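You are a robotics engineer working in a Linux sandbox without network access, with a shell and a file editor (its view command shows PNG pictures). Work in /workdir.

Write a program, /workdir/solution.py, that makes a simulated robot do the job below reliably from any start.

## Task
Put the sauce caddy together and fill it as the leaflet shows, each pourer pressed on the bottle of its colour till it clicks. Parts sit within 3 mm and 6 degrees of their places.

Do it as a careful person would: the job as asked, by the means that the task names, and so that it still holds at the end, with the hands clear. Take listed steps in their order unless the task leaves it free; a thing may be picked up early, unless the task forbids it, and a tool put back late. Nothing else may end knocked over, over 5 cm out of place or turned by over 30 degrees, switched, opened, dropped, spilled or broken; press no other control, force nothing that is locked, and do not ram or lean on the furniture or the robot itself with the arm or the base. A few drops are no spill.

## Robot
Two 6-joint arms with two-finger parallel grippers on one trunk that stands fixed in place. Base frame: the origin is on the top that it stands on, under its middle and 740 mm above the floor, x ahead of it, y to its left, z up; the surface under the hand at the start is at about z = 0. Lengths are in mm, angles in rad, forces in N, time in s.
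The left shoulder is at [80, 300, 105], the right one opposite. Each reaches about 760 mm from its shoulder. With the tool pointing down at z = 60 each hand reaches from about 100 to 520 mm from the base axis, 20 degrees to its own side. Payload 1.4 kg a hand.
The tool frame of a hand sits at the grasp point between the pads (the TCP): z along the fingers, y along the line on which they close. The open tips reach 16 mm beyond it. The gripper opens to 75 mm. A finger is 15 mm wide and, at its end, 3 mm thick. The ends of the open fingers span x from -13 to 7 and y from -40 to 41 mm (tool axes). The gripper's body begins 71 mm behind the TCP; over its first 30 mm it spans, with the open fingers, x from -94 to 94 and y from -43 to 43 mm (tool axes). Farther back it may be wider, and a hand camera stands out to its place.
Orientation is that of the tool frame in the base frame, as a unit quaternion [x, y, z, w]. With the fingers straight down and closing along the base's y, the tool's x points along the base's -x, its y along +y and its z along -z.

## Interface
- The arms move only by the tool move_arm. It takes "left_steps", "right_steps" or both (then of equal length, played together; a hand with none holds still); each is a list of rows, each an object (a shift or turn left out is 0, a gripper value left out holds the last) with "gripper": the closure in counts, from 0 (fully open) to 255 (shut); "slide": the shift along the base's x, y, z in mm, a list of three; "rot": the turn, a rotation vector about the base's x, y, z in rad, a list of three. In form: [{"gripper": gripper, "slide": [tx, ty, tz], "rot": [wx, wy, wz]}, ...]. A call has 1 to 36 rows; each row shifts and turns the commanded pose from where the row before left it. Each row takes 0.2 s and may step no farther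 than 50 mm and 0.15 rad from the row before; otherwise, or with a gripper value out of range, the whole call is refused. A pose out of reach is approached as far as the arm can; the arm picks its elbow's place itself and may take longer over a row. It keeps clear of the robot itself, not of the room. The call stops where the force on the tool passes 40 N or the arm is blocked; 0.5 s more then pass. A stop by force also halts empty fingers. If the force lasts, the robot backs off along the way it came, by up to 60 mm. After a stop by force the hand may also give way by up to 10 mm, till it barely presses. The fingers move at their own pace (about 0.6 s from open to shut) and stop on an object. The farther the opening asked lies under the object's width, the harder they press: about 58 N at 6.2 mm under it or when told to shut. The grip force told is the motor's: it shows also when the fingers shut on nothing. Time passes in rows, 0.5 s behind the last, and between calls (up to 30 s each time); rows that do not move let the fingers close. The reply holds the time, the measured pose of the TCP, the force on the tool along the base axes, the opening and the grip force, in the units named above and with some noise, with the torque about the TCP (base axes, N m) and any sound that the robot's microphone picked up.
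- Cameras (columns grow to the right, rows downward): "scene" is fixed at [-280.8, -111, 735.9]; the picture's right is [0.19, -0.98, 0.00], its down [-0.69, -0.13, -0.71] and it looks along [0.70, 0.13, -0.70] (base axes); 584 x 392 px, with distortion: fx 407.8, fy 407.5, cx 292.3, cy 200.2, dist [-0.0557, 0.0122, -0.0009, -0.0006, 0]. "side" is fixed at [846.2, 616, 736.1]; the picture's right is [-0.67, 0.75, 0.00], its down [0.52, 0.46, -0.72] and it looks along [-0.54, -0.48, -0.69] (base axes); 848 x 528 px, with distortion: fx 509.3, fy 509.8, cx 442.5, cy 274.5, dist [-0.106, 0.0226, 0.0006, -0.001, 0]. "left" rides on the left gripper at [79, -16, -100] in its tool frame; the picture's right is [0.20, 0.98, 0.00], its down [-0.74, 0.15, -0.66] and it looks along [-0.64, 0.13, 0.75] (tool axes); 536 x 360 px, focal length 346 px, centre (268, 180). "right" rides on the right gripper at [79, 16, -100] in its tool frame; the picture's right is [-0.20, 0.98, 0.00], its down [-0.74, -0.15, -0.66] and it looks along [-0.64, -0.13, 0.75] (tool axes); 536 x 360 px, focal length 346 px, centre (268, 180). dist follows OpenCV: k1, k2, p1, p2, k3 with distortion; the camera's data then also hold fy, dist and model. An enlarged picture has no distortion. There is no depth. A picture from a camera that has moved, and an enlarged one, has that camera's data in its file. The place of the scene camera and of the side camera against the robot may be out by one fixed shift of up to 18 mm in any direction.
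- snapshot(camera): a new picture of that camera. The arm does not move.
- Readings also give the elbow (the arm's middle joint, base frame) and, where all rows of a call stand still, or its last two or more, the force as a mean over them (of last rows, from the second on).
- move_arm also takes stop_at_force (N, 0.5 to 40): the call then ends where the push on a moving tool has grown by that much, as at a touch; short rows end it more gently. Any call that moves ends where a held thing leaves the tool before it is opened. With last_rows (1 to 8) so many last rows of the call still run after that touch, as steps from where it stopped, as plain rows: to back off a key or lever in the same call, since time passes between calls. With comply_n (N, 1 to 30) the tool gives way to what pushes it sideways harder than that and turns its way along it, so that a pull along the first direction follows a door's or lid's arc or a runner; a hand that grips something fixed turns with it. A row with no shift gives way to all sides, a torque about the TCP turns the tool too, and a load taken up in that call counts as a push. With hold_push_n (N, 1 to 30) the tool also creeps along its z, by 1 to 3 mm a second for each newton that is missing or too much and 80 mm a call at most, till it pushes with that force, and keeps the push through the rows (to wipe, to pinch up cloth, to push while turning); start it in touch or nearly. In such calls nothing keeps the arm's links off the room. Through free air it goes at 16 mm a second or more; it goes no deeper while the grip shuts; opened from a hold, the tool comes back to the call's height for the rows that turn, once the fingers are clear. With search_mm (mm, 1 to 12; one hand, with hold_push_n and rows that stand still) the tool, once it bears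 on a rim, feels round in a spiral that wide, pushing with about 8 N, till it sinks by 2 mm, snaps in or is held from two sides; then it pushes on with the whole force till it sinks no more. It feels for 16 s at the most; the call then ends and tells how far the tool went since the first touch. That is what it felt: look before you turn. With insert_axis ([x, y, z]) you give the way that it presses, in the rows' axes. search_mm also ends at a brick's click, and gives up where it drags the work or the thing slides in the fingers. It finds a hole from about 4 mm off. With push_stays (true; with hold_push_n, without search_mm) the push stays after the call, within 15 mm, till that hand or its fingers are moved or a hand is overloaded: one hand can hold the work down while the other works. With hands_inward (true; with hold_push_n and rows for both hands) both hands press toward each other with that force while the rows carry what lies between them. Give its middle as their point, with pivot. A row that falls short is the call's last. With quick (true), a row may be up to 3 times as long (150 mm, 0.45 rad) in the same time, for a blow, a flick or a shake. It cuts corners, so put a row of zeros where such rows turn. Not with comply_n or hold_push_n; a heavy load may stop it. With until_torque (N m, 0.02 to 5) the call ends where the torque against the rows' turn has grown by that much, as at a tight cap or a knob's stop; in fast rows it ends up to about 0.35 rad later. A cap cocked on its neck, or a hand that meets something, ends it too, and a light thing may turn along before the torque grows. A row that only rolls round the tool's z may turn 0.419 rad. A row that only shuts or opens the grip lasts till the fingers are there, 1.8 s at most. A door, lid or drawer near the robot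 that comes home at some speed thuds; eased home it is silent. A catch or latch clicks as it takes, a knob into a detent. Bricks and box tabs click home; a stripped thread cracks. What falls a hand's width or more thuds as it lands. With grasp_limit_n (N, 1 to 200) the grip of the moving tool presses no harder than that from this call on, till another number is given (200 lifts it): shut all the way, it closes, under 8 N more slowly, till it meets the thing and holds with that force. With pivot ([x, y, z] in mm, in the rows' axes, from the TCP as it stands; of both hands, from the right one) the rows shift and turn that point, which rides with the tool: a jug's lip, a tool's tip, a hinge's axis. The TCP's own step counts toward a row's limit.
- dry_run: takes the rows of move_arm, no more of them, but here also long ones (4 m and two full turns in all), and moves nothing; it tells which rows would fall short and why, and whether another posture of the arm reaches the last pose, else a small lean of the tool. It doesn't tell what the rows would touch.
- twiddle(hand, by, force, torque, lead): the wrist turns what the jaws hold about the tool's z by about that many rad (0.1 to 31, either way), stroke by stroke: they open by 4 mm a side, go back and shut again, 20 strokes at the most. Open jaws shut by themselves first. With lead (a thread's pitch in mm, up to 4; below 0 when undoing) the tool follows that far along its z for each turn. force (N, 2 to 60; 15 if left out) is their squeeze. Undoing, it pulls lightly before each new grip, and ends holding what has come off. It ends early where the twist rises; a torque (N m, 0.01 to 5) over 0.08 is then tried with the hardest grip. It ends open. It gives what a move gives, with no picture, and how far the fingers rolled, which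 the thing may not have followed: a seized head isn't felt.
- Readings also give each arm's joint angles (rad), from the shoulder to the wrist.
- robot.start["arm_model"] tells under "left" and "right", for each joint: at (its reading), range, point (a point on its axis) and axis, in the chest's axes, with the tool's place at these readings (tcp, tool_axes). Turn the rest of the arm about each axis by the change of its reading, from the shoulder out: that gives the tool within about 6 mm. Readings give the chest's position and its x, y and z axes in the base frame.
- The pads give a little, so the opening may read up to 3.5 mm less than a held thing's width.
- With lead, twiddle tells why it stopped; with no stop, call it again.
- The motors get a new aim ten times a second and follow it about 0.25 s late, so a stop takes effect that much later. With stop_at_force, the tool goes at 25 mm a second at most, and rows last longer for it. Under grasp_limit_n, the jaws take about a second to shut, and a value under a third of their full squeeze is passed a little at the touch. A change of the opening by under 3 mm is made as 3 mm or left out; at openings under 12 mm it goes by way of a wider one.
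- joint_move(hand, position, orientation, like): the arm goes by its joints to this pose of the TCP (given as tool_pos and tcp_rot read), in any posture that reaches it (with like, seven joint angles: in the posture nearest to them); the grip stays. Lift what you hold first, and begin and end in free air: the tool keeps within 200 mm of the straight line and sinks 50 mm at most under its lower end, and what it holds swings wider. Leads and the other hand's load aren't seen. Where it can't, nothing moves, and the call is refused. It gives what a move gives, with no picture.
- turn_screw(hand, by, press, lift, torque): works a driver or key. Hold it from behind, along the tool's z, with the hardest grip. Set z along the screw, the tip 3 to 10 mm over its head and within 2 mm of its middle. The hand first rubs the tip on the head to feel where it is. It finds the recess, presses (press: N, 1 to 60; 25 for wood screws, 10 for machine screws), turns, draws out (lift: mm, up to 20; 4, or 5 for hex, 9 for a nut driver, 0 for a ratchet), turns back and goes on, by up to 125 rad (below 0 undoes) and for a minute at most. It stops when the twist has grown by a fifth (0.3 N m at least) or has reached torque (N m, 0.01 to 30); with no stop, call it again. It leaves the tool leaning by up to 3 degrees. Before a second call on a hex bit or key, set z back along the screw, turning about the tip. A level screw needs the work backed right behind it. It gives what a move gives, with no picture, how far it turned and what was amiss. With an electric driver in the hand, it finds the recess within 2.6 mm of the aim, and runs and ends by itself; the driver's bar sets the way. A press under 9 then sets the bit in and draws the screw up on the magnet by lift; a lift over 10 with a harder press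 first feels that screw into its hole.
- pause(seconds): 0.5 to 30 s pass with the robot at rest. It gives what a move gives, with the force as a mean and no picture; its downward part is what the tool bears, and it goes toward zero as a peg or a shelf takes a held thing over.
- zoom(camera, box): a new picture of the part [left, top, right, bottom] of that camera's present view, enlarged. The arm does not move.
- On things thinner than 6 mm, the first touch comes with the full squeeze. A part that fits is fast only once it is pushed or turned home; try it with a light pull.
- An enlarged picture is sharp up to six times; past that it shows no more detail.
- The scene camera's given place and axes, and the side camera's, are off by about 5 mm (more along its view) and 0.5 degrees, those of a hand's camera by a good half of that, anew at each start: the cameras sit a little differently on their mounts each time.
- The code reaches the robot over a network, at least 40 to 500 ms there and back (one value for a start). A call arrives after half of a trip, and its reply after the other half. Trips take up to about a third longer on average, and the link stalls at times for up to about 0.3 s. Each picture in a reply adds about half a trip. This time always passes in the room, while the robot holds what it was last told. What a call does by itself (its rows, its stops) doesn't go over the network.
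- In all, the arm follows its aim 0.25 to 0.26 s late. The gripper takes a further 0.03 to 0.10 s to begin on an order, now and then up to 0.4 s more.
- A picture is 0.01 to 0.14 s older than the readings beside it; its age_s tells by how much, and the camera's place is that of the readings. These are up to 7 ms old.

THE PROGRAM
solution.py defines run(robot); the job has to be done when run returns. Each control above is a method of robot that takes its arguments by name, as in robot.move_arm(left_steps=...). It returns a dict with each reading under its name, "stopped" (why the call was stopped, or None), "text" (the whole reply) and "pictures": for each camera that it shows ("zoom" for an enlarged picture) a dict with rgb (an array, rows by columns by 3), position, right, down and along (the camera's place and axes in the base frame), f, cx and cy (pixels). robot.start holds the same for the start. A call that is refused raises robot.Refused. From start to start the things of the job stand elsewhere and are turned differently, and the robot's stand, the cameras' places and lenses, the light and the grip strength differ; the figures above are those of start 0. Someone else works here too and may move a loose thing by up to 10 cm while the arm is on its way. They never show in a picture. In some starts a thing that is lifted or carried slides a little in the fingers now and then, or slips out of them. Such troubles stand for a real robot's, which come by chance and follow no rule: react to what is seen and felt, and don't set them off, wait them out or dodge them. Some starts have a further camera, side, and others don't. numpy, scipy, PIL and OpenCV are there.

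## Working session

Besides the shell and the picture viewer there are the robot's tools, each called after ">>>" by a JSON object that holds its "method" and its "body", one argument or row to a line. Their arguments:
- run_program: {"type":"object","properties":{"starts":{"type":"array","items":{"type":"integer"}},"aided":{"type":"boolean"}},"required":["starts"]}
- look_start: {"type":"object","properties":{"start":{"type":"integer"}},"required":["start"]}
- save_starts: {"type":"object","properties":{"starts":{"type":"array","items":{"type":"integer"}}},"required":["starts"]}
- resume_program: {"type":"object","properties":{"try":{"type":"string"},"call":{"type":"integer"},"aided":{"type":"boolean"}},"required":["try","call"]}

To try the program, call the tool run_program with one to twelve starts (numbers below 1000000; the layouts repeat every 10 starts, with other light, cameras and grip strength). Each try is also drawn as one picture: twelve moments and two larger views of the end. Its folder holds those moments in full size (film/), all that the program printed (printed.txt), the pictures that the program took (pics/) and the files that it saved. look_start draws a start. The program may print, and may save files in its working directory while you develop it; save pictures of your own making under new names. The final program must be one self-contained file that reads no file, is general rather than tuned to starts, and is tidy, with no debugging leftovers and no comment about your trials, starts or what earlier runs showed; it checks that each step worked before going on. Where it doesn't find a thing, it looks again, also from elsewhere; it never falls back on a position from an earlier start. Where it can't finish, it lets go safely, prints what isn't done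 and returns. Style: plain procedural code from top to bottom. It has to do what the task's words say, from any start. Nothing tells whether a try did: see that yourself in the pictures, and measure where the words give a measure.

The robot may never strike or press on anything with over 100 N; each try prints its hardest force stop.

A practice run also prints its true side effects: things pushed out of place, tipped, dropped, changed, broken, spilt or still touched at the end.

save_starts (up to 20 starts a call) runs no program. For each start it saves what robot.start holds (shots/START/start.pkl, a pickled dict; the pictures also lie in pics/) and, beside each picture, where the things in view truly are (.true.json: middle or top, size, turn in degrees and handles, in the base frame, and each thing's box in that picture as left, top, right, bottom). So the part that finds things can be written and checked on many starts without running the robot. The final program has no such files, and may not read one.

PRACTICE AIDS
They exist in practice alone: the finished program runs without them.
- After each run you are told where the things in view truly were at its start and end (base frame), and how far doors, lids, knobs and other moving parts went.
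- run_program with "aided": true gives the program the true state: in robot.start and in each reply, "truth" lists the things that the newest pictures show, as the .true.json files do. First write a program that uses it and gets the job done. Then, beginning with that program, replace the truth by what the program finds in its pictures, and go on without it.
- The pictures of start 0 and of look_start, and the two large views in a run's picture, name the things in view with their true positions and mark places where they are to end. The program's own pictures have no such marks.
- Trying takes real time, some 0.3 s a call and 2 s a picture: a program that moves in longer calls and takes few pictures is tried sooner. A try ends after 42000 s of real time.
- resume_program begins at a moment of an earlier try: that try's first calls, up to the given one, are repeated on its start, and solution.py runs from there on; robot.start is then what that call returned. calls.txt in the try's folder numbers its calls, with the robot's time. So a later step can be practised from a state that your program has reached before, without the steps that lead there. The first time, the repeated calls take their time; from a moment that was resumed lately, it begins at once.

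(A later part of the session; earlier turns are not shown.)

>>> {"method": "run_program", "body": {
  "starts": [0,1,2,3,4,5,7,8,9,16],
  "aided": true
}}

```text
start 0: the program ran to its end; ended at 7 s after 32 calls; force stops 0; side effects: none; picture: runs/005_start0/film.png
truly, at the start (base frame, mm): caddy middle [515.0, 100.0, 23.0], turned 48.0 degrees; divider middle [514.0, 443.0, 25.0], turned -157.0 degrees; divider middle [537.0, 388.0, 25.0], turned -157.0 degrees; handle board middle [560.0, 333.0, 80.0], turned -157.0 degrees; soy bottle middle [426.0, -61.0, 52.0], turned 59.0 degrees; vinegar bottle middle [196.0, -35.0, 52.0], turned 80.0 degrees; oil bottle middle [136.0, -142.0, 52.0], turned -58.0 degrees; chilli pot middle [23.0, 153.0, 39.0], turned -118.0 degrees; pepper shaker middle [165.0, 55.0, 39.0], turned -43.0 degrees; toothpick pot middle [301.0, 27.0, 35.0], turned -32.0 degrees; red pourer middle [290.0, 288.0, 15.0], turned -61.0 degrees; blue pourer middle [153.0, 206.0, 15.0], turned -45.0 degrees; yellow pourer middle [342.0, -16.0, 15.0], turned -40.0 degrees; divider holder middle [537.0, 388.0, 9.0], turned -157.0 degrees; leaflet middle [610.0, -106.0, 133.0], turned -135.0 degrees
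truly, at the end (base frame, mm): caddy middle [515.0, 100.0, 23.0], turned 48.0 degrees; divider middle [514.0, 443.0, 25.0], turned -157.0 degrees; divider middle [537.0, 388.0, 25.0], turned -157.0 degrees; handle board middle [560.0, 333.0, 80.0], turned -157.0 degrees; soy bottle middle [426.0, -61.0, 52.0], turned 59.0 degrees; vinegar bottle middle [196.0, -35.0, 52.0], turned 80.0 degrees; oil bottle middle [136.0, -142.0, 52.0], turned -58.0 degrees; chilli pot middle [23.0, 153.0, 39.0], turned -118.0 degrees; pepper shaker middle [165.0, 55.0, 39.0], turned -43.0 degrees; toothpick pot middle [301.0, 27.0, 35.0], turned -32.0 degrees; red pourer middle [290.0, 288.0, 15.0], turned -61.0 degrees; blue pourer middle [153.0, 206.0, 15.0], turned -45.0 degrees; yellow pourer middle [342.0, -16.0, 15.0], turned -40.0 degrees; divider holder middle [537.0, 388.0, 9.0], turned -157.0 degrees; leaflet middle [610.0, -106.0, 133.0], turned -135.0 degrees

start 1: the program ran to its end; ended at 9 s after 32 calls; force stops 0; side effects: none; picture: runs/005_start1/film.png
truly, at the start (base frame, mm): caddy middle [453.0, -60.0, 23.0], turned 30.0 degrees; divider middle [747.0, -49.0, 25.0], turned 166.0 degrees; divider middle [732.0, -108.0, 25.0], turned 166.0 degrees; handle board middle [717.0, -166.0, 80.0], turned 166.0 degrees; soy bottle middle [89.0, -8.0, 52.0], turned -177.0 degrees; vinegar bottle middle [249.0, 49.0, 52.0], turned -118.0 degrees; oil bottle middle [201.0, -106.0, 52.0], turned -159.0 degrees; chilli pot middle [273.0, -204.0, 39.0], turned -128.0 degrees; pepper shaker middle [365.0, 96.0, 39.0], turned 12.0 degrees; toothpick pot middle [71.0, -101.0, 35.0], turned -26.0 degrees; red pourer middle [272.0, 159.0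, 15.0], turned 152.0 degrees; blue pourer middle [544.0, 77.0, 15.0], turned 118.0 degrees; yellow pourer middle [272.0, -36.0, 15.0], turned 123.0 degrees; leaflet middle [514.0, -360.0, 133.0], turned -178.0 degrees; divider holder middle [732.0, -108.0, 9.0], turned 166.0 degrees
truly, at the end (base frame, mm): caddy middle [453.0, -60.0, 23.0], turned 30.0 degrees; divider middle [747.0, -49.0, 25.0], turned 166.0 degrees; divider middle [732.0, -108.0, 25.0], turned 166.0 degrees; handle board middle [717.0, -166.0, 80.0], turned 166.0 degrees; soy bottle middle [89.0, -8.0, 52.0], turned -177.0 degrees; vinegar bottle middle [249.0, 49.0, 52.0], turned -118.0 degrees; oil bottle middle [201.0, -106.0, 52.0], turned -159.0 degrees; chilli pot middle [273.0, -204.0, 39.0], turned -128.0 degrees; pepper shaker middle [365.0, 96.0, 39.0], turned 12.0 degrees; toothpick pot middle [71.0, -101.0, 35.0], turned -26.0 degrees; red pourer middle [272.0, 159.0, 15.0], turned 152.0 degrees; blue pourer middle [544.0, 77.0, 15.0], turned 118.0 degrees; yellow pourer middle [272.0, -36.0, 15.0], turned 123.0 degrees; leaflet middle [514.0, -360.0, 133.0], turned -178.0 degrees; divider holder middle [732.0, -108.0, 9.0], turned 166.0 degrees

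start 2: the program ran to its end; ended at 6 s after 32 calls; force stops 0; side effects: none; picture: runs/005_start2/film.png
truly, at the start (base frame, mm): caddy middle [334.0, 119.0, 23.0], turned 121.0 degrees; divider middle [508.0, 488.0, 25.0], turned -153.0 degrees; divider middle [535.0, 435.0, 25.0], turned -153.0 degrees; handle board middle [562.0, 381.0, 80.0], turned -153.0 degrees; soy bottle middle [436.0, 13.0, 52.0], turned 124.0 degrees; vinegar bottle middle [53.0, -70.0, 52.0], turned -40.0 degrees; oil bottle middle [455.0, 277.0, 52.0], turned 172.0 degrees; chilli pot middle [246.0, 28.0, 39.0], turned 139.0 degrees; pepper shaker middle [178.0, -92.0, 39.0], turned 116.0 degrees; toothpick pot middle [255.0, 328.0, 35.0], turned 64.0 degrees; red pourer middle [158.0, -10.0, 15.0], turned -81.0 degrees; blue pourer middle [348.0, 323.0, 15.0], turned 151.0 degrees; yellow pourer middle [351.0, -93.0, 15.0], turned 53.0 degrees; leaflet middle [567.0, -70.0, 133.0], turned -137.0 degrees; divider holder middle [535.0, 435.0, 9.0], turned -153.0 degrees
truly, at the end (base frame, mm): caddy middle [334.0, 119.0, 23.0], turned 121.0 degrees; divider middle [508.0, 488.0, 25.0], turned -153.0 degrees; divider middle [535.0, 435.0, 25.0], turned -153.0 degrees; handle board middle [562.0, 381.0, 80.0], turned -153.0 degrees; soy bottle middle [436.0, 13.0, 52.0], turned 124.0 degrees; vinegar bottle middle [53.0, -70.0, 52.0], turned -40.0 degrees; oil bottle middle [455.0, 277.0, 52.0], turned 172.0 degrees; chilli pot middle [246.0, 28.0, 39.0], turned 139.0 degrees; pepper shaker middle [178.0, -92.0, 39.0], turned 116.0 degrees; toothpick pot middle [255.0, 328.0, 35.0], turned 64.0 degrees; red pourer middle [158.0, -10.0, 15.0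], turned -81.0 degrees; blue pourer middle [348.0, 323.0, 15.0], turned 151.0 degrees; yellow pourer middle [351.0, -93.0, 15.0], turned 53.0 degrees; leaflet middle [567.0, -70.0, 133.0], turned -137.0 degrees; divider holder middle [535.0, 435.0, 9.0], turned -153.0 degrees

start 3: the program ran to its end; ended at 4 s after 32 calls; force stops 0; side effects: none; picture: runs/005_start3/film.png
truly, at the start (base frame, mm): caddy middle [437.0, 26.0, 23.0], turned -89.0 degrees; divider middle [715.0, 93.0, 25.0], turned 166.0 degrees; divider middle [701.0, 34.0, 25.0], turned 166.0 degrees; handle board middle [686.0, -24.0, 80.0], turned 166.0 degrees; soy bottle middle [306.0, -21.0, 52.0], turned 30.0 degrees; vinegar bottle middle [316.0, 73.0, 52.0], turned 111.0 degrees; oil bottle middle [211.0, -113.0, 52.0], turned -89.0 degrees; chilli pot middle [384.0, 201.0, 39.0], turned -35.0 degrees; pepper shaker middle [232.0, 119.0, 39.0], turned -113.0 degrees; toothpick pot middle [21.0, -151.0, 35.0], turned -124.0 degrees; red pourer middle [1.0, 92.0, 15.0], turned -65.0 degrees; blue pourer middle [160.0, 131.0, 15.0], turned 91.0 degrees; yellow pourer middle [185.0, 4.0, 15.0], turned -152.0 degrees; leaflet middle [354.0, -351.0, 133.0], turned -174.0 degrees; divider holder middle [701.0, 34.0, 9.0], turned 166.0 degrees
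truly, at the end (base frame, mm): caddy middle [437.0, 26.0, 23.0], turned -89.0 degrees; divider middle [715.0, 93.0, 25.0], turned 166.0 degrees; divider middle [701.0, 34.0, 25.0], turned 166.0 degrees; handle board middle [686.0, -24.0, 80.0], turned 166.0 degrees; soy bottle middle [306.0, -21.0, 52.0], turned 30.0 degrees; vinegar bottle middle [316.0, 73.0, 52.0], turned 111.0 degrees; oil bottle middle [211.0, -113.0, 52.0], turned -89.0 degrees; chilli pot middle [384.0, 201.0, 39.0], turned -35.0 degrees; pepper shaker middle [232.0, 119.0, 39.0], turned -113.0 degrees; toothpick pot middle [21.0, -151.0, 35.0], turned -124.0 degrees; red pourer middle [1.0, 92.0, 15.0], turned -65.0 degrees; blue pourer middle [160.0, 131.0, 15.0], turned 91.0 degrees; yellow pourer middle [185.0, 4.0, 15.0], turned -152.0 degrees; leaflet middle [354.0, -351.0, 133.0], turned -174.0 degrees; divider holder middle [701.0, 34.0, 9.0], turned 166.0 degrees

start 4: the program ran to its end; ended at 3 s after 32 calls; force stops 0; side effects: none; picture: runs/005_start4/film.png
truly, at the start (base frame, mm): caddy middle [404.0, -106.0, 23.0], turned 50.0 degrees; divider middle [637.0, 119.0, 25.0], turned 176.0 degrees; divider middle [633.0, 59.0, 25.0], turned 176.0 degrees; handle board middle [629.0, -1.0, 80.0], turned 176.0 degrees; soy bottle middle [28.0, 104.0, 52.0], turned -68.0 degrees; vinegar bottle middle [242.0, -210.0, 52.0], turned -19.0 degrees; oil bottle middle [213.0, -121.0, 52.0], turned -84.0 degrees; chilli pot middle [190.0, 15.0, 39.0], turned 32.0 degrees; pepper shaker middle [46.0, -101.0, 39.0], turned -23.0 degrees; toothpick pot middle [347.0, 115.0, 35.0], turned -76.0 degrees; red pourer middle [258.0, 86.0, 15.0], turned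 -36.0 degrees; blue pourer middle [179.0, 78.0, 15.0], turned -166.0 degrees; yellow pourer middle [489.0, 119.0, 15.0], turned 116.0 degrees; leaflet middle [521.0, -377.0, 133.0], turned -176.0 degrees; divider holder middle [633.0, 59.0, 9.0], turned 176.0 degrees
truly, at the end (base frame, mm): caddy middle [404.0, -106.0, 23.0], turned 50.0 degrees; divider middle [637.0, 119.0, 25.0], turned 176.0 degrees; divider middle [633.0, 59.0, 25.0], turned 176.0 degrees; handle board middle [629.0, -1.0, 80.0], turned 176.0 degrees; soy bottle middle [28.0, 104.0, 52.0], turned -68.0 degrees; vinegar bottle middle [242.0, -210.0, 52.0], turned -19.0 degrees; oil bottle middle [213.0, -121.0, 52.0], turned -84.0 degrees; chilli pot middle [190.0, 15.0, 39.0], turned 32.0 degrees; pepper shaker middle [46.0, -101.0, 39.0], turned -23.0 degrees; toothpick pot middle [347.0, 115.0, 35.0], turned -76.0 degrees; red pourer middle [258.0, 86.0, 15.0], turned -36.0 degrees; blue pourer middle [179.0, 78.0, 15.0], turned -166.0 degrees; yellow pourer middle [489.0, 119.0, 15.0], turned 116.0 degrees; leaflet middle [521.0, -377.0, 133.0], turned -176.0 degrees; divider holder middle [633.0, 59.0, 9.0], turned 176.0 degrees

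start 5: the program ran to its end; ended at 6 s after 30 calls; force stops 0; side effects: none; picture: runs/005_start5/film.png
truly, at the start (base frame, mm): caddy middle [428.0, 27.0, 23.0], turned -177.0 degrees; divider middle [640.0, 167.0, 25.0], turned -158.0 degrees; divider middle [662.0, 112.0, 25.0], turned -158.0 degrees; handle board middle [685.0, 56.0, 80.0], turned -158.0 degrees; soy bottle middle [289.0, -153.0, 52.0], turned -91.0 degrees; vinegar bottle middle [190.0, -256.0, 52.0], turned 95.0 degrees; oil bottle middle [201.0, -113.0, 52.0], turned 130.0 degrees; chilli pot middle [235.0, 41.0, 39.0], turned -162.0 degrees; pepper shaker middle [88.0, 87.0, 39.0], turned -136.0 degrees; toothpick pot middle [283.0, -57.0, 35.0], turned -60.0 degrees; blue pourer middle [410.0, 210.0, 15.0], turned -11.0 degrees; yellow pourer middle [204.0, -50.0, 15.0], turned 98.0 degrees; leaflet middle [567.0, -286.0, 133.0], turned -172.0 degrees; divider holder middle [662.0, 112.0, 9.0], turned -158.0 degrees
truly, at the end (base frame, mm): caddy middle [428.0, 27.0, 23.0], turned -177.0 degrees; divider middle [640.0, 167.0, 25.0], turned -158.0 degrees; divider middle [662.0, 112.0, 25.0], turned -158.0 degrees; handle board middle [685.0, 56.0, 80.0], turned -158.0 degrees; soy bottle middle [289.0, -153.0, 52.0], turned -91.0 degrees; vinegar bottle middle [190.0, -256.0, 52.0], turned 95.0 degrees; oil bottle middle [201.0, -113.0, 52.0], turned 130.0 degrees; chilli pot middle [235.0, 41.0, 39.0], turned -162.0 degrees; pepper shaker middle [88.0, 87.0, 39.0], turned -136.0 degrees; toothpick pot middle [283.0, -57.0, 35.0], turned -60.0 degrees; blue pourer middle [410.0, 210.0, 15.0], turned -11.0 degrees; yellow pourer middle [204.0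, -50.0, 15.0], turned 98.0 degrees; leaflet middle [567.0, -286.0, 133.0], turned -172.0 degrees; divider holder middle [662.0, 112.0, 9.0], turned -158.0 degrees

start 7: the program ran to its end; ended at 3 s after 32 calls; force stops 0; side effects: none; picture: runs/005_start7/film.png
truly, at the start (base frame, mm): caddy middle [401.0, -17.0, 23.0], turned 173.0 degrees; divider middle [725.0, 81.0, 25.0], turned 173.0 degrees; divider middle [717.0, 22.0, 25.0], turned 173.0 degrees; handle board middle [710.0, -38.0, 80.0], turned 173.0 degrees; soy bottle middle [575.0, -59.0, 52.0], turned -152.0 degrees; vinegar bottle middle [-64.0, -125.0, 52.0], turned -42.0 degrees; oil bottle middle [348.0, 111.0, 52.0], turned 15.0 degrees; chilli pot middle [181.0, -169.0, 39.0], turned -90.0 degrees; pepper shaker middle [117.0, -83.0, 39.0], turned -52.0 degrees; toothpick pot middle [204.0, 13.0, 35.0], turned -160.0 degrees; red pourer middle [53.0, 99.0, 15.0], turned 154.0 degrees; blue pourer middle [371.0, -143.0, 15.0], turned -154.0 degrees; yellow pourer middle [357.0, 223.0, 15.0], turned -7.0 degrees; leaflet middle [428.0, -353.0, 133.0], turned 178.0 degrees; divider holder middle [717.0, 22.0, 9.0], turned 173.0 degrees
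truly, at the end (base frame, mm): caddy middle [401.0, -17.0, 23.0], turned 173.0 degrees; divider middle [725.0, 81.0, 25.0], turned 173.0 degrees; divider middle [717.0, 22.0, 25.0], turned 173.0 degrees; handle board middle [710.0, -38.0, 80.0], turned 173.0 degrees; soy bottle middle [575.0, -59.0, 52.0], turned -152.0 degrees; vinegar bottle middle [-64.0, -125.0, 52.0], turned -42.0 degrees; oil bottle middle [348.0, 111.0, 52.0], turned 15.0 degrees; chilli pot middle [181.0, -169.0, 39.0], turned -90.0 degrees; pepper shaker middle [117.0, -83.0, 39.0], turned -52.0 degrees; toothpick pot middle [204.0, 13.0, 35.0], turned -160.0 degrees; red pourer middle [53.0, 99.0, 15.0], turned 154.0 degrees; blue pourer middle [371.0, -143.0, 15.0], turned -154.0 degrees; yellow pourer middle [357.0, 223.0, 15.0], turned -7.0 degrees; leaflet middle [428.0, -353.0, 133.0], turned 178.0 degrees; divider holder middle [717.0, 22.0, 9.0], turned 173.0 degrees

start 8: the program ran to its end; ended at 8 s after 32 calls; force stops 0; side effects: none; picture: runs/005_start8/film.png
truly, at the start (base frame, mm): caddy middle [293.0, 331.0, 23.0], turned -14.0 degrees; divider middle [566.0, 444.0, 25.0], turned -139.0 degrees; divider middle [605.0, 399.0, 25.0], turned -139.0 degrees; handle board middle [645.0, 354.0, 80.0], turned -139.0 degrees; soy bottle middle [185.0, -228.0, 52.0], turned 48.0 degrees; vinegar bottle middle [400.0, -38.0, 52.0], turned -152.0 degrees; oil bottle middle [390.0, 84.0, 52.0], turned -141.0 degrees; chilli pot middle [241.0, 0.0, 39.0], turned 52.0 degrees; pepper shaker middle [446.0, 29.0, 39.0], turned 134.0 degrees; toothpick pot middle [470.0, 131.0, 35.0], turned -105.0 degrees; red pourer middle [170.0, 98.0, 15.0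], turned -116.0 degrees; blue pourer middle [345.0, -130.0, 15.0], turned 115.0 degrees; yellow pourer middle [268.0, 137.0, 15.0], turned 103.0 degrees; divider holder middle [605.0, 399.0, 9.0], turned -139.0 degrees; leaflet middle [584.0, -125.0, 133.0], turned -136.0 degrees
truly, at the end (base frame, mm): caddy middle [293.0, 331.0, 23.0], turned -14.0 degrees; divider middle [566.0, 444.0, 25.0], turned -139.0 degrees; divider middle [605.0, 399.0, 25.0], turned -139.0 degrees; handle board middle [645.0, 354.0, 80.0], turned -139.0 degrees; soy bottle middle [185.0, -228.0, 52.0], turned 48.0 degrees; vinegar bottle middle [400.0, -38.0, 52.0], turned -152.0 degrees; oil bottle middle [390.0, 84.0, 52.0], turned -141.0 degrees; chilli pot middle [241.0, 0.0, 39.0], turned 52.0 degrees; pepper shaker middle [446.0, 29.0, 39.0], turned 134.0 degrees; toothpick pot middle [470.0, 131.0, 35.0], turned -105.0 degrees; red pourer middle [170.0, 98.0, 15.0], turned -116.0 degrees; blue pourer middle [345.0, -130.0, 15.0], turned 115.0 degrees; yellow pourer middle [268.0, 137.0, 15.0], turned 103.0 degrees; divider holder middle [605.0, 399.0, 9.0], turned -139.0 degrees; leaflet middle [584.0, -125.0, 133.0], turned -136.0 degrees

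start 9: the program ran to its end; ended at 20 s after 32 calls; force stops 0; side effects: none; picture: runs/005_start9/film.png
truly, at the start (base frame, mm): caddy middle [360.0, 129.0, 23.0], turned -56.0 degrees; divider middle [573.0, -75.0, 25.0], turned 172.0 degrees; divider middle [564.0, -134.0, 25.0], turned 172.0 degrees; handle board middle [556.0, -194.0, 80.0], turned 172.0 degrees; soy bottle middle [247.0, -195.0, 52.0], turned -156.0 degrees; vinegar bottle middle [65.0, -136.0, 52.0], turned -40.0 degrees; oil bottle middle [261.0, -118.0, 52.0], turned 24.0 degrees; chilli pot middle [-17.0, -217.0, 39.0], turned -143.0 degrees; pepper shaker middle [161.0, -56.0, 39.0], turned -10.0 degrees; toothpick pot middle [359.0, -107.0, 35.0], turned 80.0 degrees; red pourer middle [190.0, 109.0, 15.0], turned 178.0 degrees; blue pourer middle [143.0, 215.0, 15.0], turned -14.0 degrees; yellow pourer middle [294.0, -56.0, 15.0], turned 6.0 degrees; leaflet middle [352.0, -403.0, 133.0], turned 177.0 degrees; divider holder middle [564.0, -134.0, 9.0], turned 172.0 degrees
truly, at the end (base frame, mm): caddy middle [360.0, 129.0, 23.0], turned -56.0 degrees; divider middle [573.0, -75.0, 25.0], turned 172.0 degrees; divider middle [564.0, -134.0, 25.0], turned 172.0 degrees; handle board middle [556.0, -194.0, 80.0], turned 172.0 degrees; soy bottle middle [247.0, -195.0, 52.0], turned -156.0 degrees; vinegar bottle middle [65.0, -136.0, 52.0], turned -40.0 degrees; oil bottle middle [261.0, -118.0, 52.0], turned 24.0 degrees; chilli pot middle [-17.0, -217.0, 39.0], turned -143.0 degrees; pepper shaker middle [161.0, -56.0, 39.0], turned -10.0 degrees; toothpick pot middle [359.0, -107.0, 35.0], turned 80.0 degrees; red pourer middle [190.0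, 109.0, 15.0], turned 178.0 degrees; blue pourer middle [143.0, 215.0, 15.0], turned -14.0 degrees; yellow pourer middle [294.0, -56.0, 15.0], turned 6.0 degrees; leaflet middle [352.0, -403.0, 133.0], turned 177.0 degrees; divider holder middle [564.0, -134.0, 9.0], turned 172.0 degrees

start 16: the program ran to its end; ended at 11 s after 32 calls; force stops 0; side effects: none; picture: runs/005_start16/film.png
truly, at the start (base frame, mm): caddy middle [455.0, 135.0, 23.0], turned 41.0 degrees; divider middle [491.0, 481.0, 25.0], turned -146.0 degrees; divider middle [525.0, 431.0, 25.0], turned -146.0 degrees; handle board middle [558.0, 381.0, 80.0], turned -146.0 degrees; soy bottle middle [146.0, 165.0, 52.0], turned -23.0 degrees; vinegar bottle middle [348.0, -230.0, 52.0], turned 59.0 degrees; oil bottle middle [172.0, -4.0, 52.0], turned 85.0 degrees; chilli pot middle [211.0, 58.0, 39.0], turned 53.0 degrees; pepper shaker middle [380.0, 323.0, 39.0], turned 126.0 degrees; toothpick pot middle [455.0, -185.0, 35.0], turned 93.0 degrees; red pourer middle [66.0, 147.0, 15.0], turned -40.0 degrees; blue pourer middle [345.0, 28.0, 15.0], turned -77.0 degrees; yellow pourer middle [420.0, -123.0, 15.0], turned 139.0 degrees; divider holder middle [525.0, 431.0, 9.0], turned -146.0 degrees; leaflet middle [689.0, -2.0, 133.0], turned -143.0 degrees
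truly, at the end (base frame, mm): caddy middle [455.0, 135.0, 23.0], turned 41.0 degrees; divider middle [491.0, 481.0, 25.0], turned -146.0 degrees; divider middle [525.0, 431.0, 25.0], turned -146.0 degrees; handle board middle [558.0, 381.0, 80.0], turned -146.0 degrees; soy bottle middle [146.0, 165.0, 52.0], turned -23.0 degrees; vinegar bottle middle [348.0, -230.0, 52.0], turned 59.0 degrees; oil bottle middle [172.0, -4.0, 52.0], turned 85.0 degrees; chilli pot middle [211.0, 58.0, 39.0], turned 53.0 degrees; pepper shaker middle [380.0, 323.0, 39.0], turned 126.0 degrees; toothpick pot middle [455.0, -185.0, 35.0], turned 93.0 degrees; red pourer middle [66.0, 147.0, 15.0], turned -40.0 degrees; blue pourer middle [345.0, 28.0, 15.0], turned -77.0 degrees; yellow pourer middle [420.0, -123.0, 15.0], turned 139.0 degrees; divider holder middle [525.0, 431.0, 9.0], turned -146.0 degrees; leaflet middle [689.0, -2.0, 133.0], turned -143.0 degrees
```

```bash
cd /workdir; cat > rect.py <<'E'
import pickle,numpy as np,cv2,glob
def proj(c,P):
    d=P-c['position']; z=d@c['along']
    return np.stack([c['cx']+c['f']*(d@c['right'])/z, c['cy']+c['f']*(d@c['down'])/z],-1)
ims=[]
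for s in [0,1,2,3,4,5,16,7,8,9]:
    T,out=pickle.load(open(f'runs/005_start{s}/z.pkl','rb'))
    t=[t for t in T if t['name']=='leaflet'][0]
    a=np.radians(t['yaw']); ex=np.array([np.cos(a),np.sin(a),0]); ey=np.array([-np.sin(a),np.cos(a),0])
    C=np.array(t['centre']);C[2]=0
    # front is -ey
    u,v=np.meshgrid(np.arange(-230,230,1.0),np.arange(330,-10,-1.0))
    tl=np.radians(30)
    P=C+ex*u[...,None]+ey*(-96+v*np.sin(tl))[...,None]+np.array([0,0,1])*(v*np.cos(tl))[...,None]
    row=[]
    for cam,n,p in out:
        if n=='leaflet':
            uv=proj(p,P).astype('f4')
            im=cv2.remap(p['rgb'][:,:,::-1].copy(),uv[...,0],uv[...,1],cv2.INTER_LINEAR)
            cv2.putText(im,f'{s} {cam}',(5,20),0,.7,(0,0,255),2)
            row.append(im)
    ims+=row
while len(ims)%4: ims.append(ims[0]*0)
cv2.imwrite('m.png',np.vstack([np.hstack(ims[i:i+4]) for i in range(0,len(ims),4)]))
E
python3 rect.py
```

```text
(no output)
```

View /workdir/m.png

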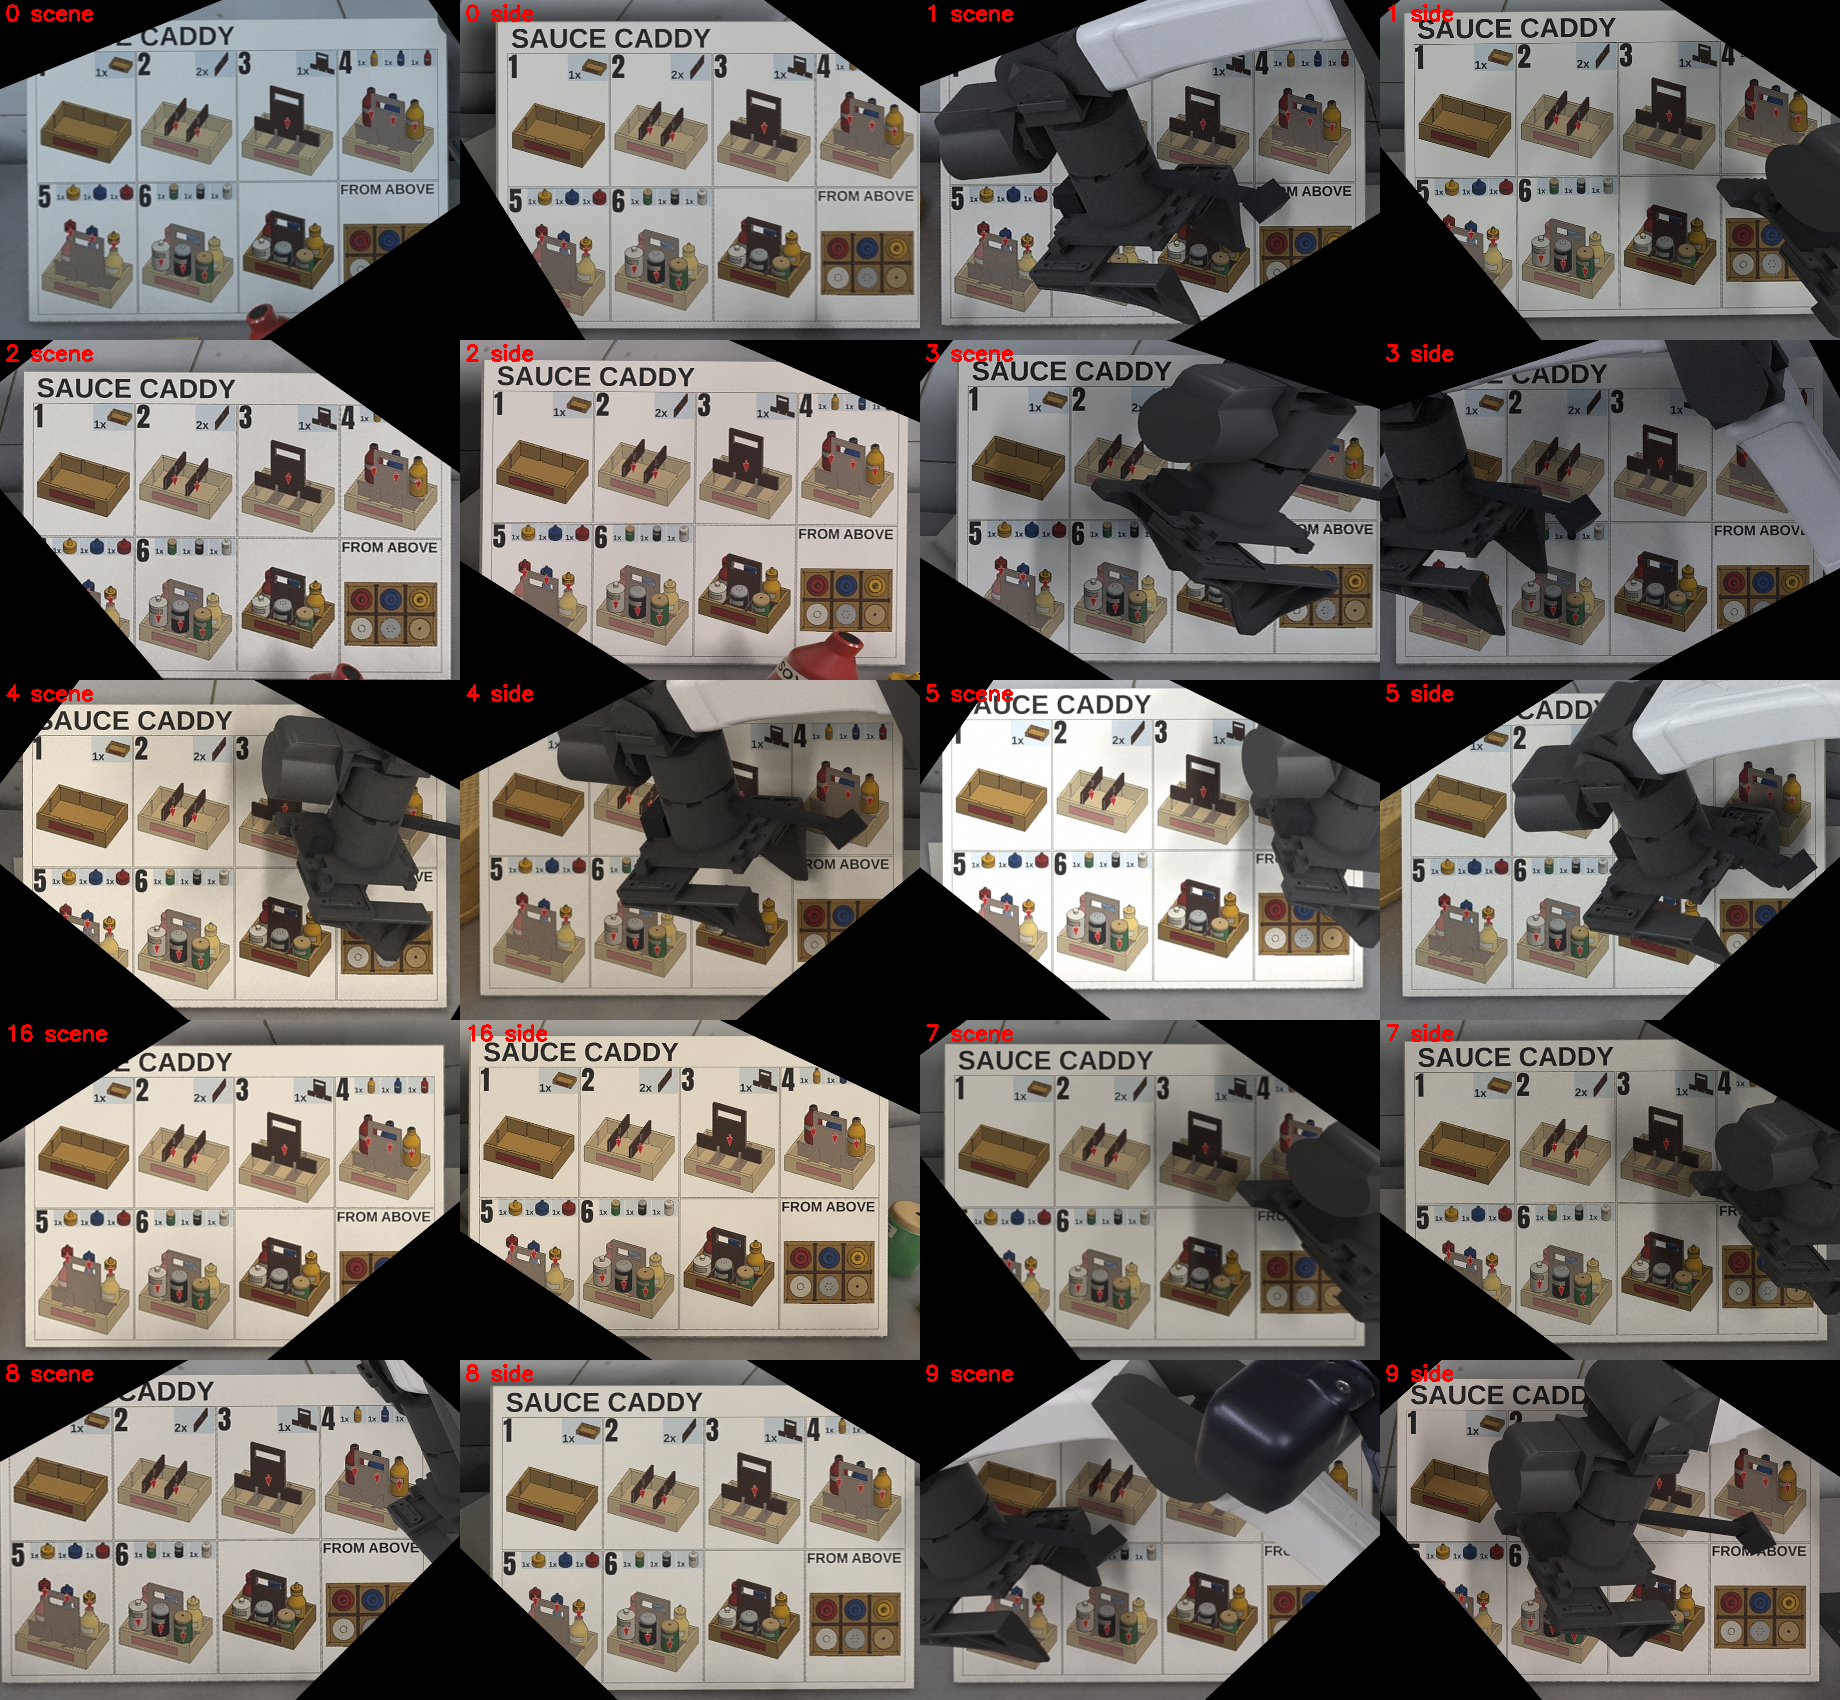

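```bash
cd /workdir; cat > rect2.py <<'E'
import pickle,numpy as np,cv2,glob
def proj(c,P):
    d=P-c['position']; z=d@c['along']
    return np.stack([c['cx']+c['f']*(d@c['right'])/z, c['cy']+c['f']*(d@c['down'])/z],-1)
s=8
T,out=pickle.load(open(f'runs/005_start{s}/z.pkl','rb'))
t=[t for t in T if t['name']=='leaflet'][0]
a=np.radians(t['yaw']); ex=np.array([np.cos(a),np.sin(a),0]); ey=np.array([-np.sin(a),np.cos(a),0])
C=np.array(t['centre']);C[2]=0
u,v=np.meshgrid(np.arange(-215,235,.28),np.arange(310,0,-.28))
tl=np.radians(30)
P=C+ex*u[...,None]+ey*(-96+v*np.sin(tl))[...,None]+np.array([0,0,1])*(v*np.cos(tl))[...,None]
acc=None
for cam,n,p in out:
    if cam=='side' and n.startswith('leaf'):
        uv=proj(p,P).astype('f4')
        im=cv2.remap(p['rgb'][:,:,::-1].copy(),uv[...,0],uv[...,1],cv2.INTER_CUBIC)
        ok=(uv[...,0]>2)&(uv[...,1]>2)&(uv[...,0]<p['rgb'].shape[1]-3)&(uv[...,1]<p['rgb'].shape[0]-3)
        if acc is None: acc=im
        else: acc[ok]=im[ok]
cv2.imwrite('m.png',acc)
ims=[]
for s,cam in [(0,'side'),(1,'side'),(4,'side'),(9,'side')]:
    T,out=pickle.load(open(f'runs/005_start{s}/z.pkl','rb'))
    ims.append(np.hstack([cv2.resize(p['rgb'][:,:,::-1],(848,527)) for c,n,p in out if c==cam and n in('caddy','divider holder')]))
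cv2.imwrite('m1.png',np.vstack(ims[:3]))
E
python3 rect2.py
```

```text
(no output)
```

View /workdir/m.png

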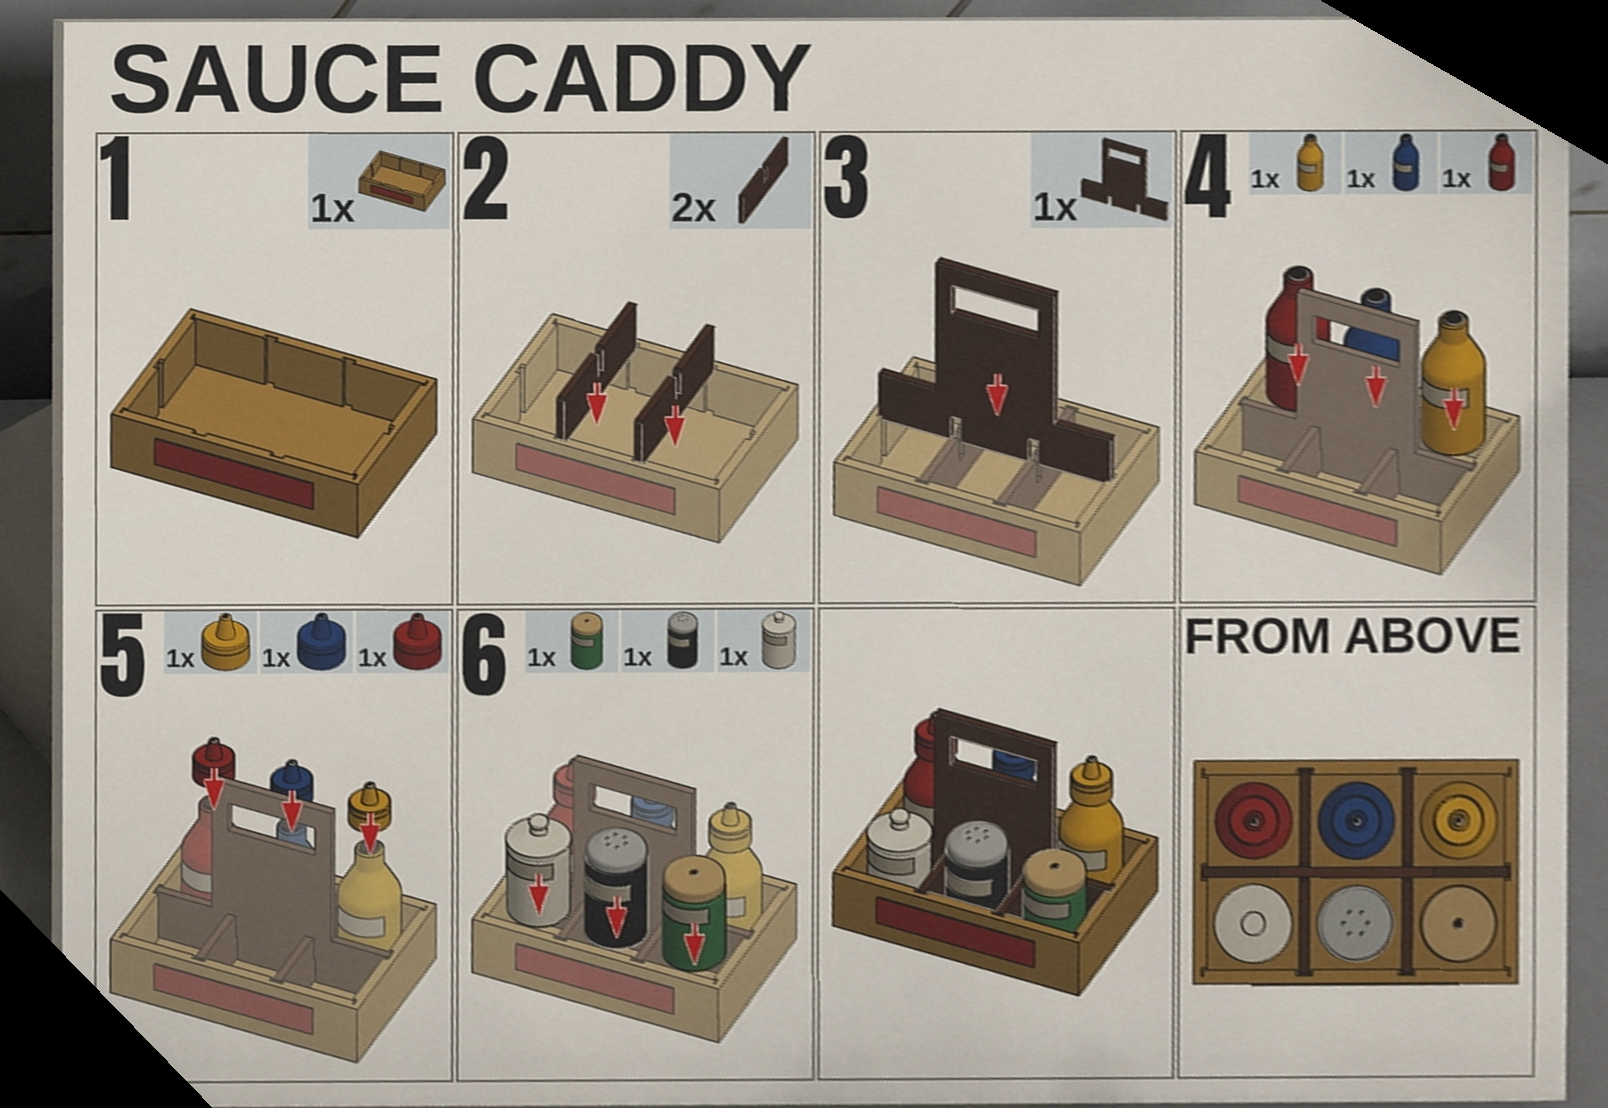

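View /workdir/m1.png

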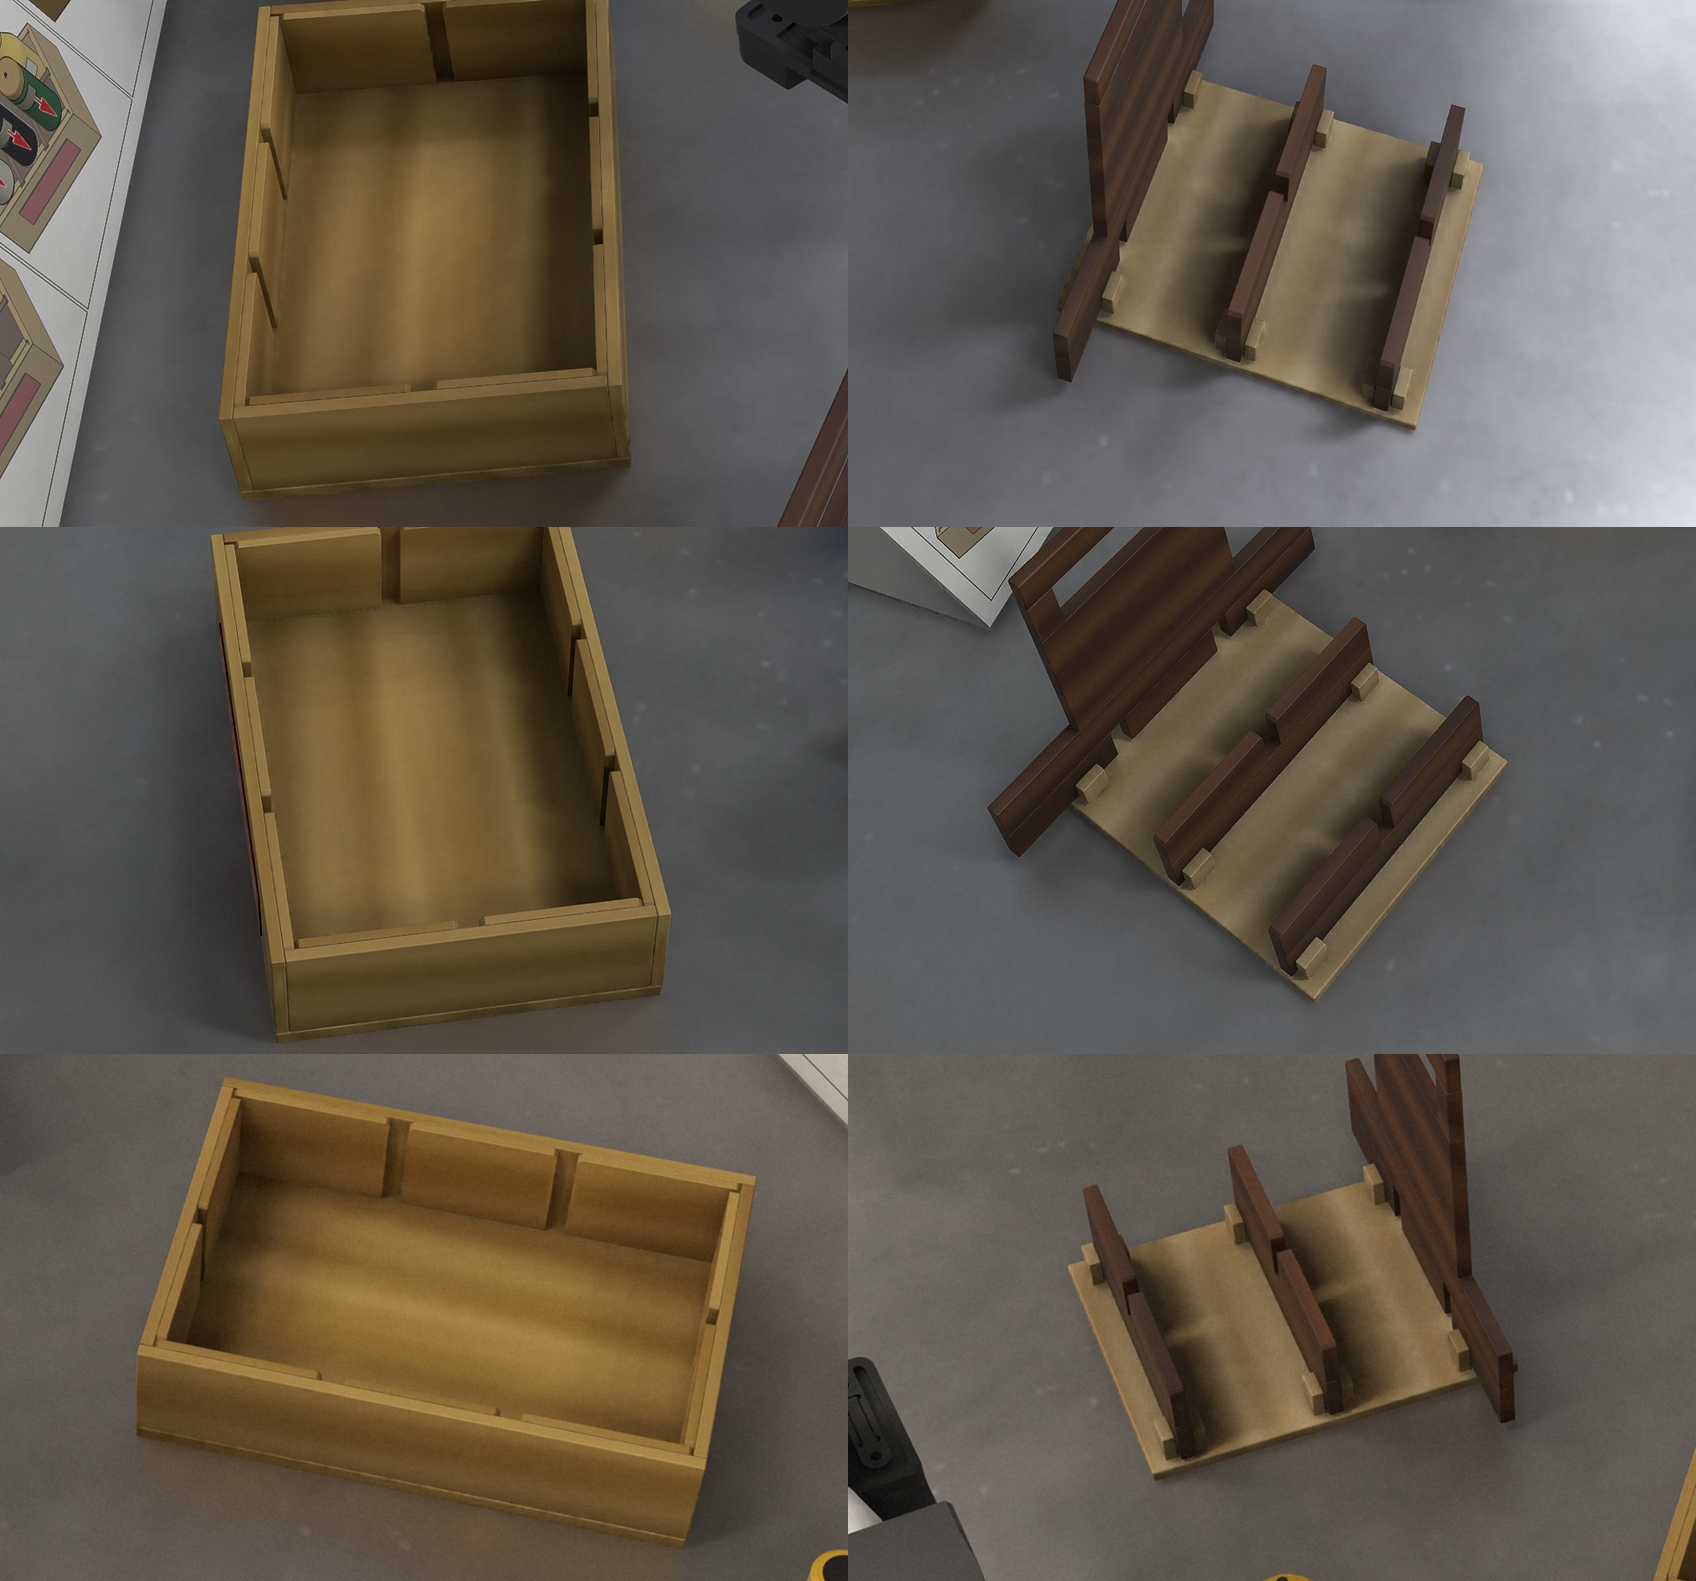

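```bash
cd /workdir; ls -l --time-style=full-iso runs/005_start*/solution.py runs/005_start*/film.png | awk '{print $7,$9}'; python3 - <<'E'
import pickle,numpy as np,cv2
ims=[]
for s,cam in [(4,'side'),(1,'scene'),(3,'side')]:
    T,out=pickle.load(open(f'runs/005_start{s}/z.pkl','rb'))
    row=[]
    for c,n,p in out:
        if c==cam and n.split()[-1] in('bottle','pot','shaker','pourer'):
            im=p['rgb'][:,:,::-1]; h,w=im.shape[:2]
            row.append(cv2.resize(im[:,w//2-int(h*.35):w//2+int(h*.35)],(200,286),interpolation=cv2.INTER_AREA))
    while len(row)<9: row.append(row[0]*0)
    ims.append(np.hstack(row))
cv2.imwrite('m.png',np.vstack(ims))
E
cat > solution.py <<'E'
import numpy as np, cv2, pickle, time
def run(robot):
    t=time.time()
    def show(o):
        nonlocal t
        print('--- real %.1f'%(time.time()-t), list(o.get('pictures',{})), [k for k in o if k not in ('pictures',)]); print(o['text']); t=time.time()
    show(robot.move_arm(left_steps=[{'slide':[0,0,30]}]*3))
    show(robot.snapshot(camera='left'))
    show(robot.dry_run(left_steps=[{'slide':[300,0,0]}]))
    o=robot.joint_move(hand='left',position=[350,250,220],orientation=[0,1,0,0]); show(o)
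    show(robot.pause(seconds=0.5))
    show(robot.move_arm(left_steps=[{'gripper':255}]))
    show(robot.snapshot(camera='scene'))
E
```

```text
00:00:00.000000000 runs/005_start0/film.png
07:48:07.300583061 runs/005_start0/solution.py
00:00:00.000000000 runs/005_start1/film.png
07:48:27.497103726 runs/005_start1/solution.py
00:00:00.000000000 runs/005_start16/film.png
07:48:27.193873319 runs/005_start16/solution.py
00:00:00.000000000 runs/005_start2/film.png
07:48:08.171236443 runs/005_start2/solution.py
00:00:00.000000000 runs/005_start3/film.png
07:48:08.287368126 runs/005_start3/solution.py
00:00:00.000000000 runs/005_start4/film.png
07:48:08.490428886 runs/005_start4/solution.py
00:00:00.000000000 runs/005_start5/film.png
07:48:08.885533041 runs/005_start5/solution.py
00:00:00.000000000 runs/005_start7/film.png
07:48:08.648706915 runs/005_start7/solution.py
00:00:00.000000000 runs/005_start8/film.png
07:48:23.678211176 runs/005_start8/solution.py
00:00:00.000000000 runs/005_start9/film.png
07:48:26.938777791 runs/005_start9/solution.py
```

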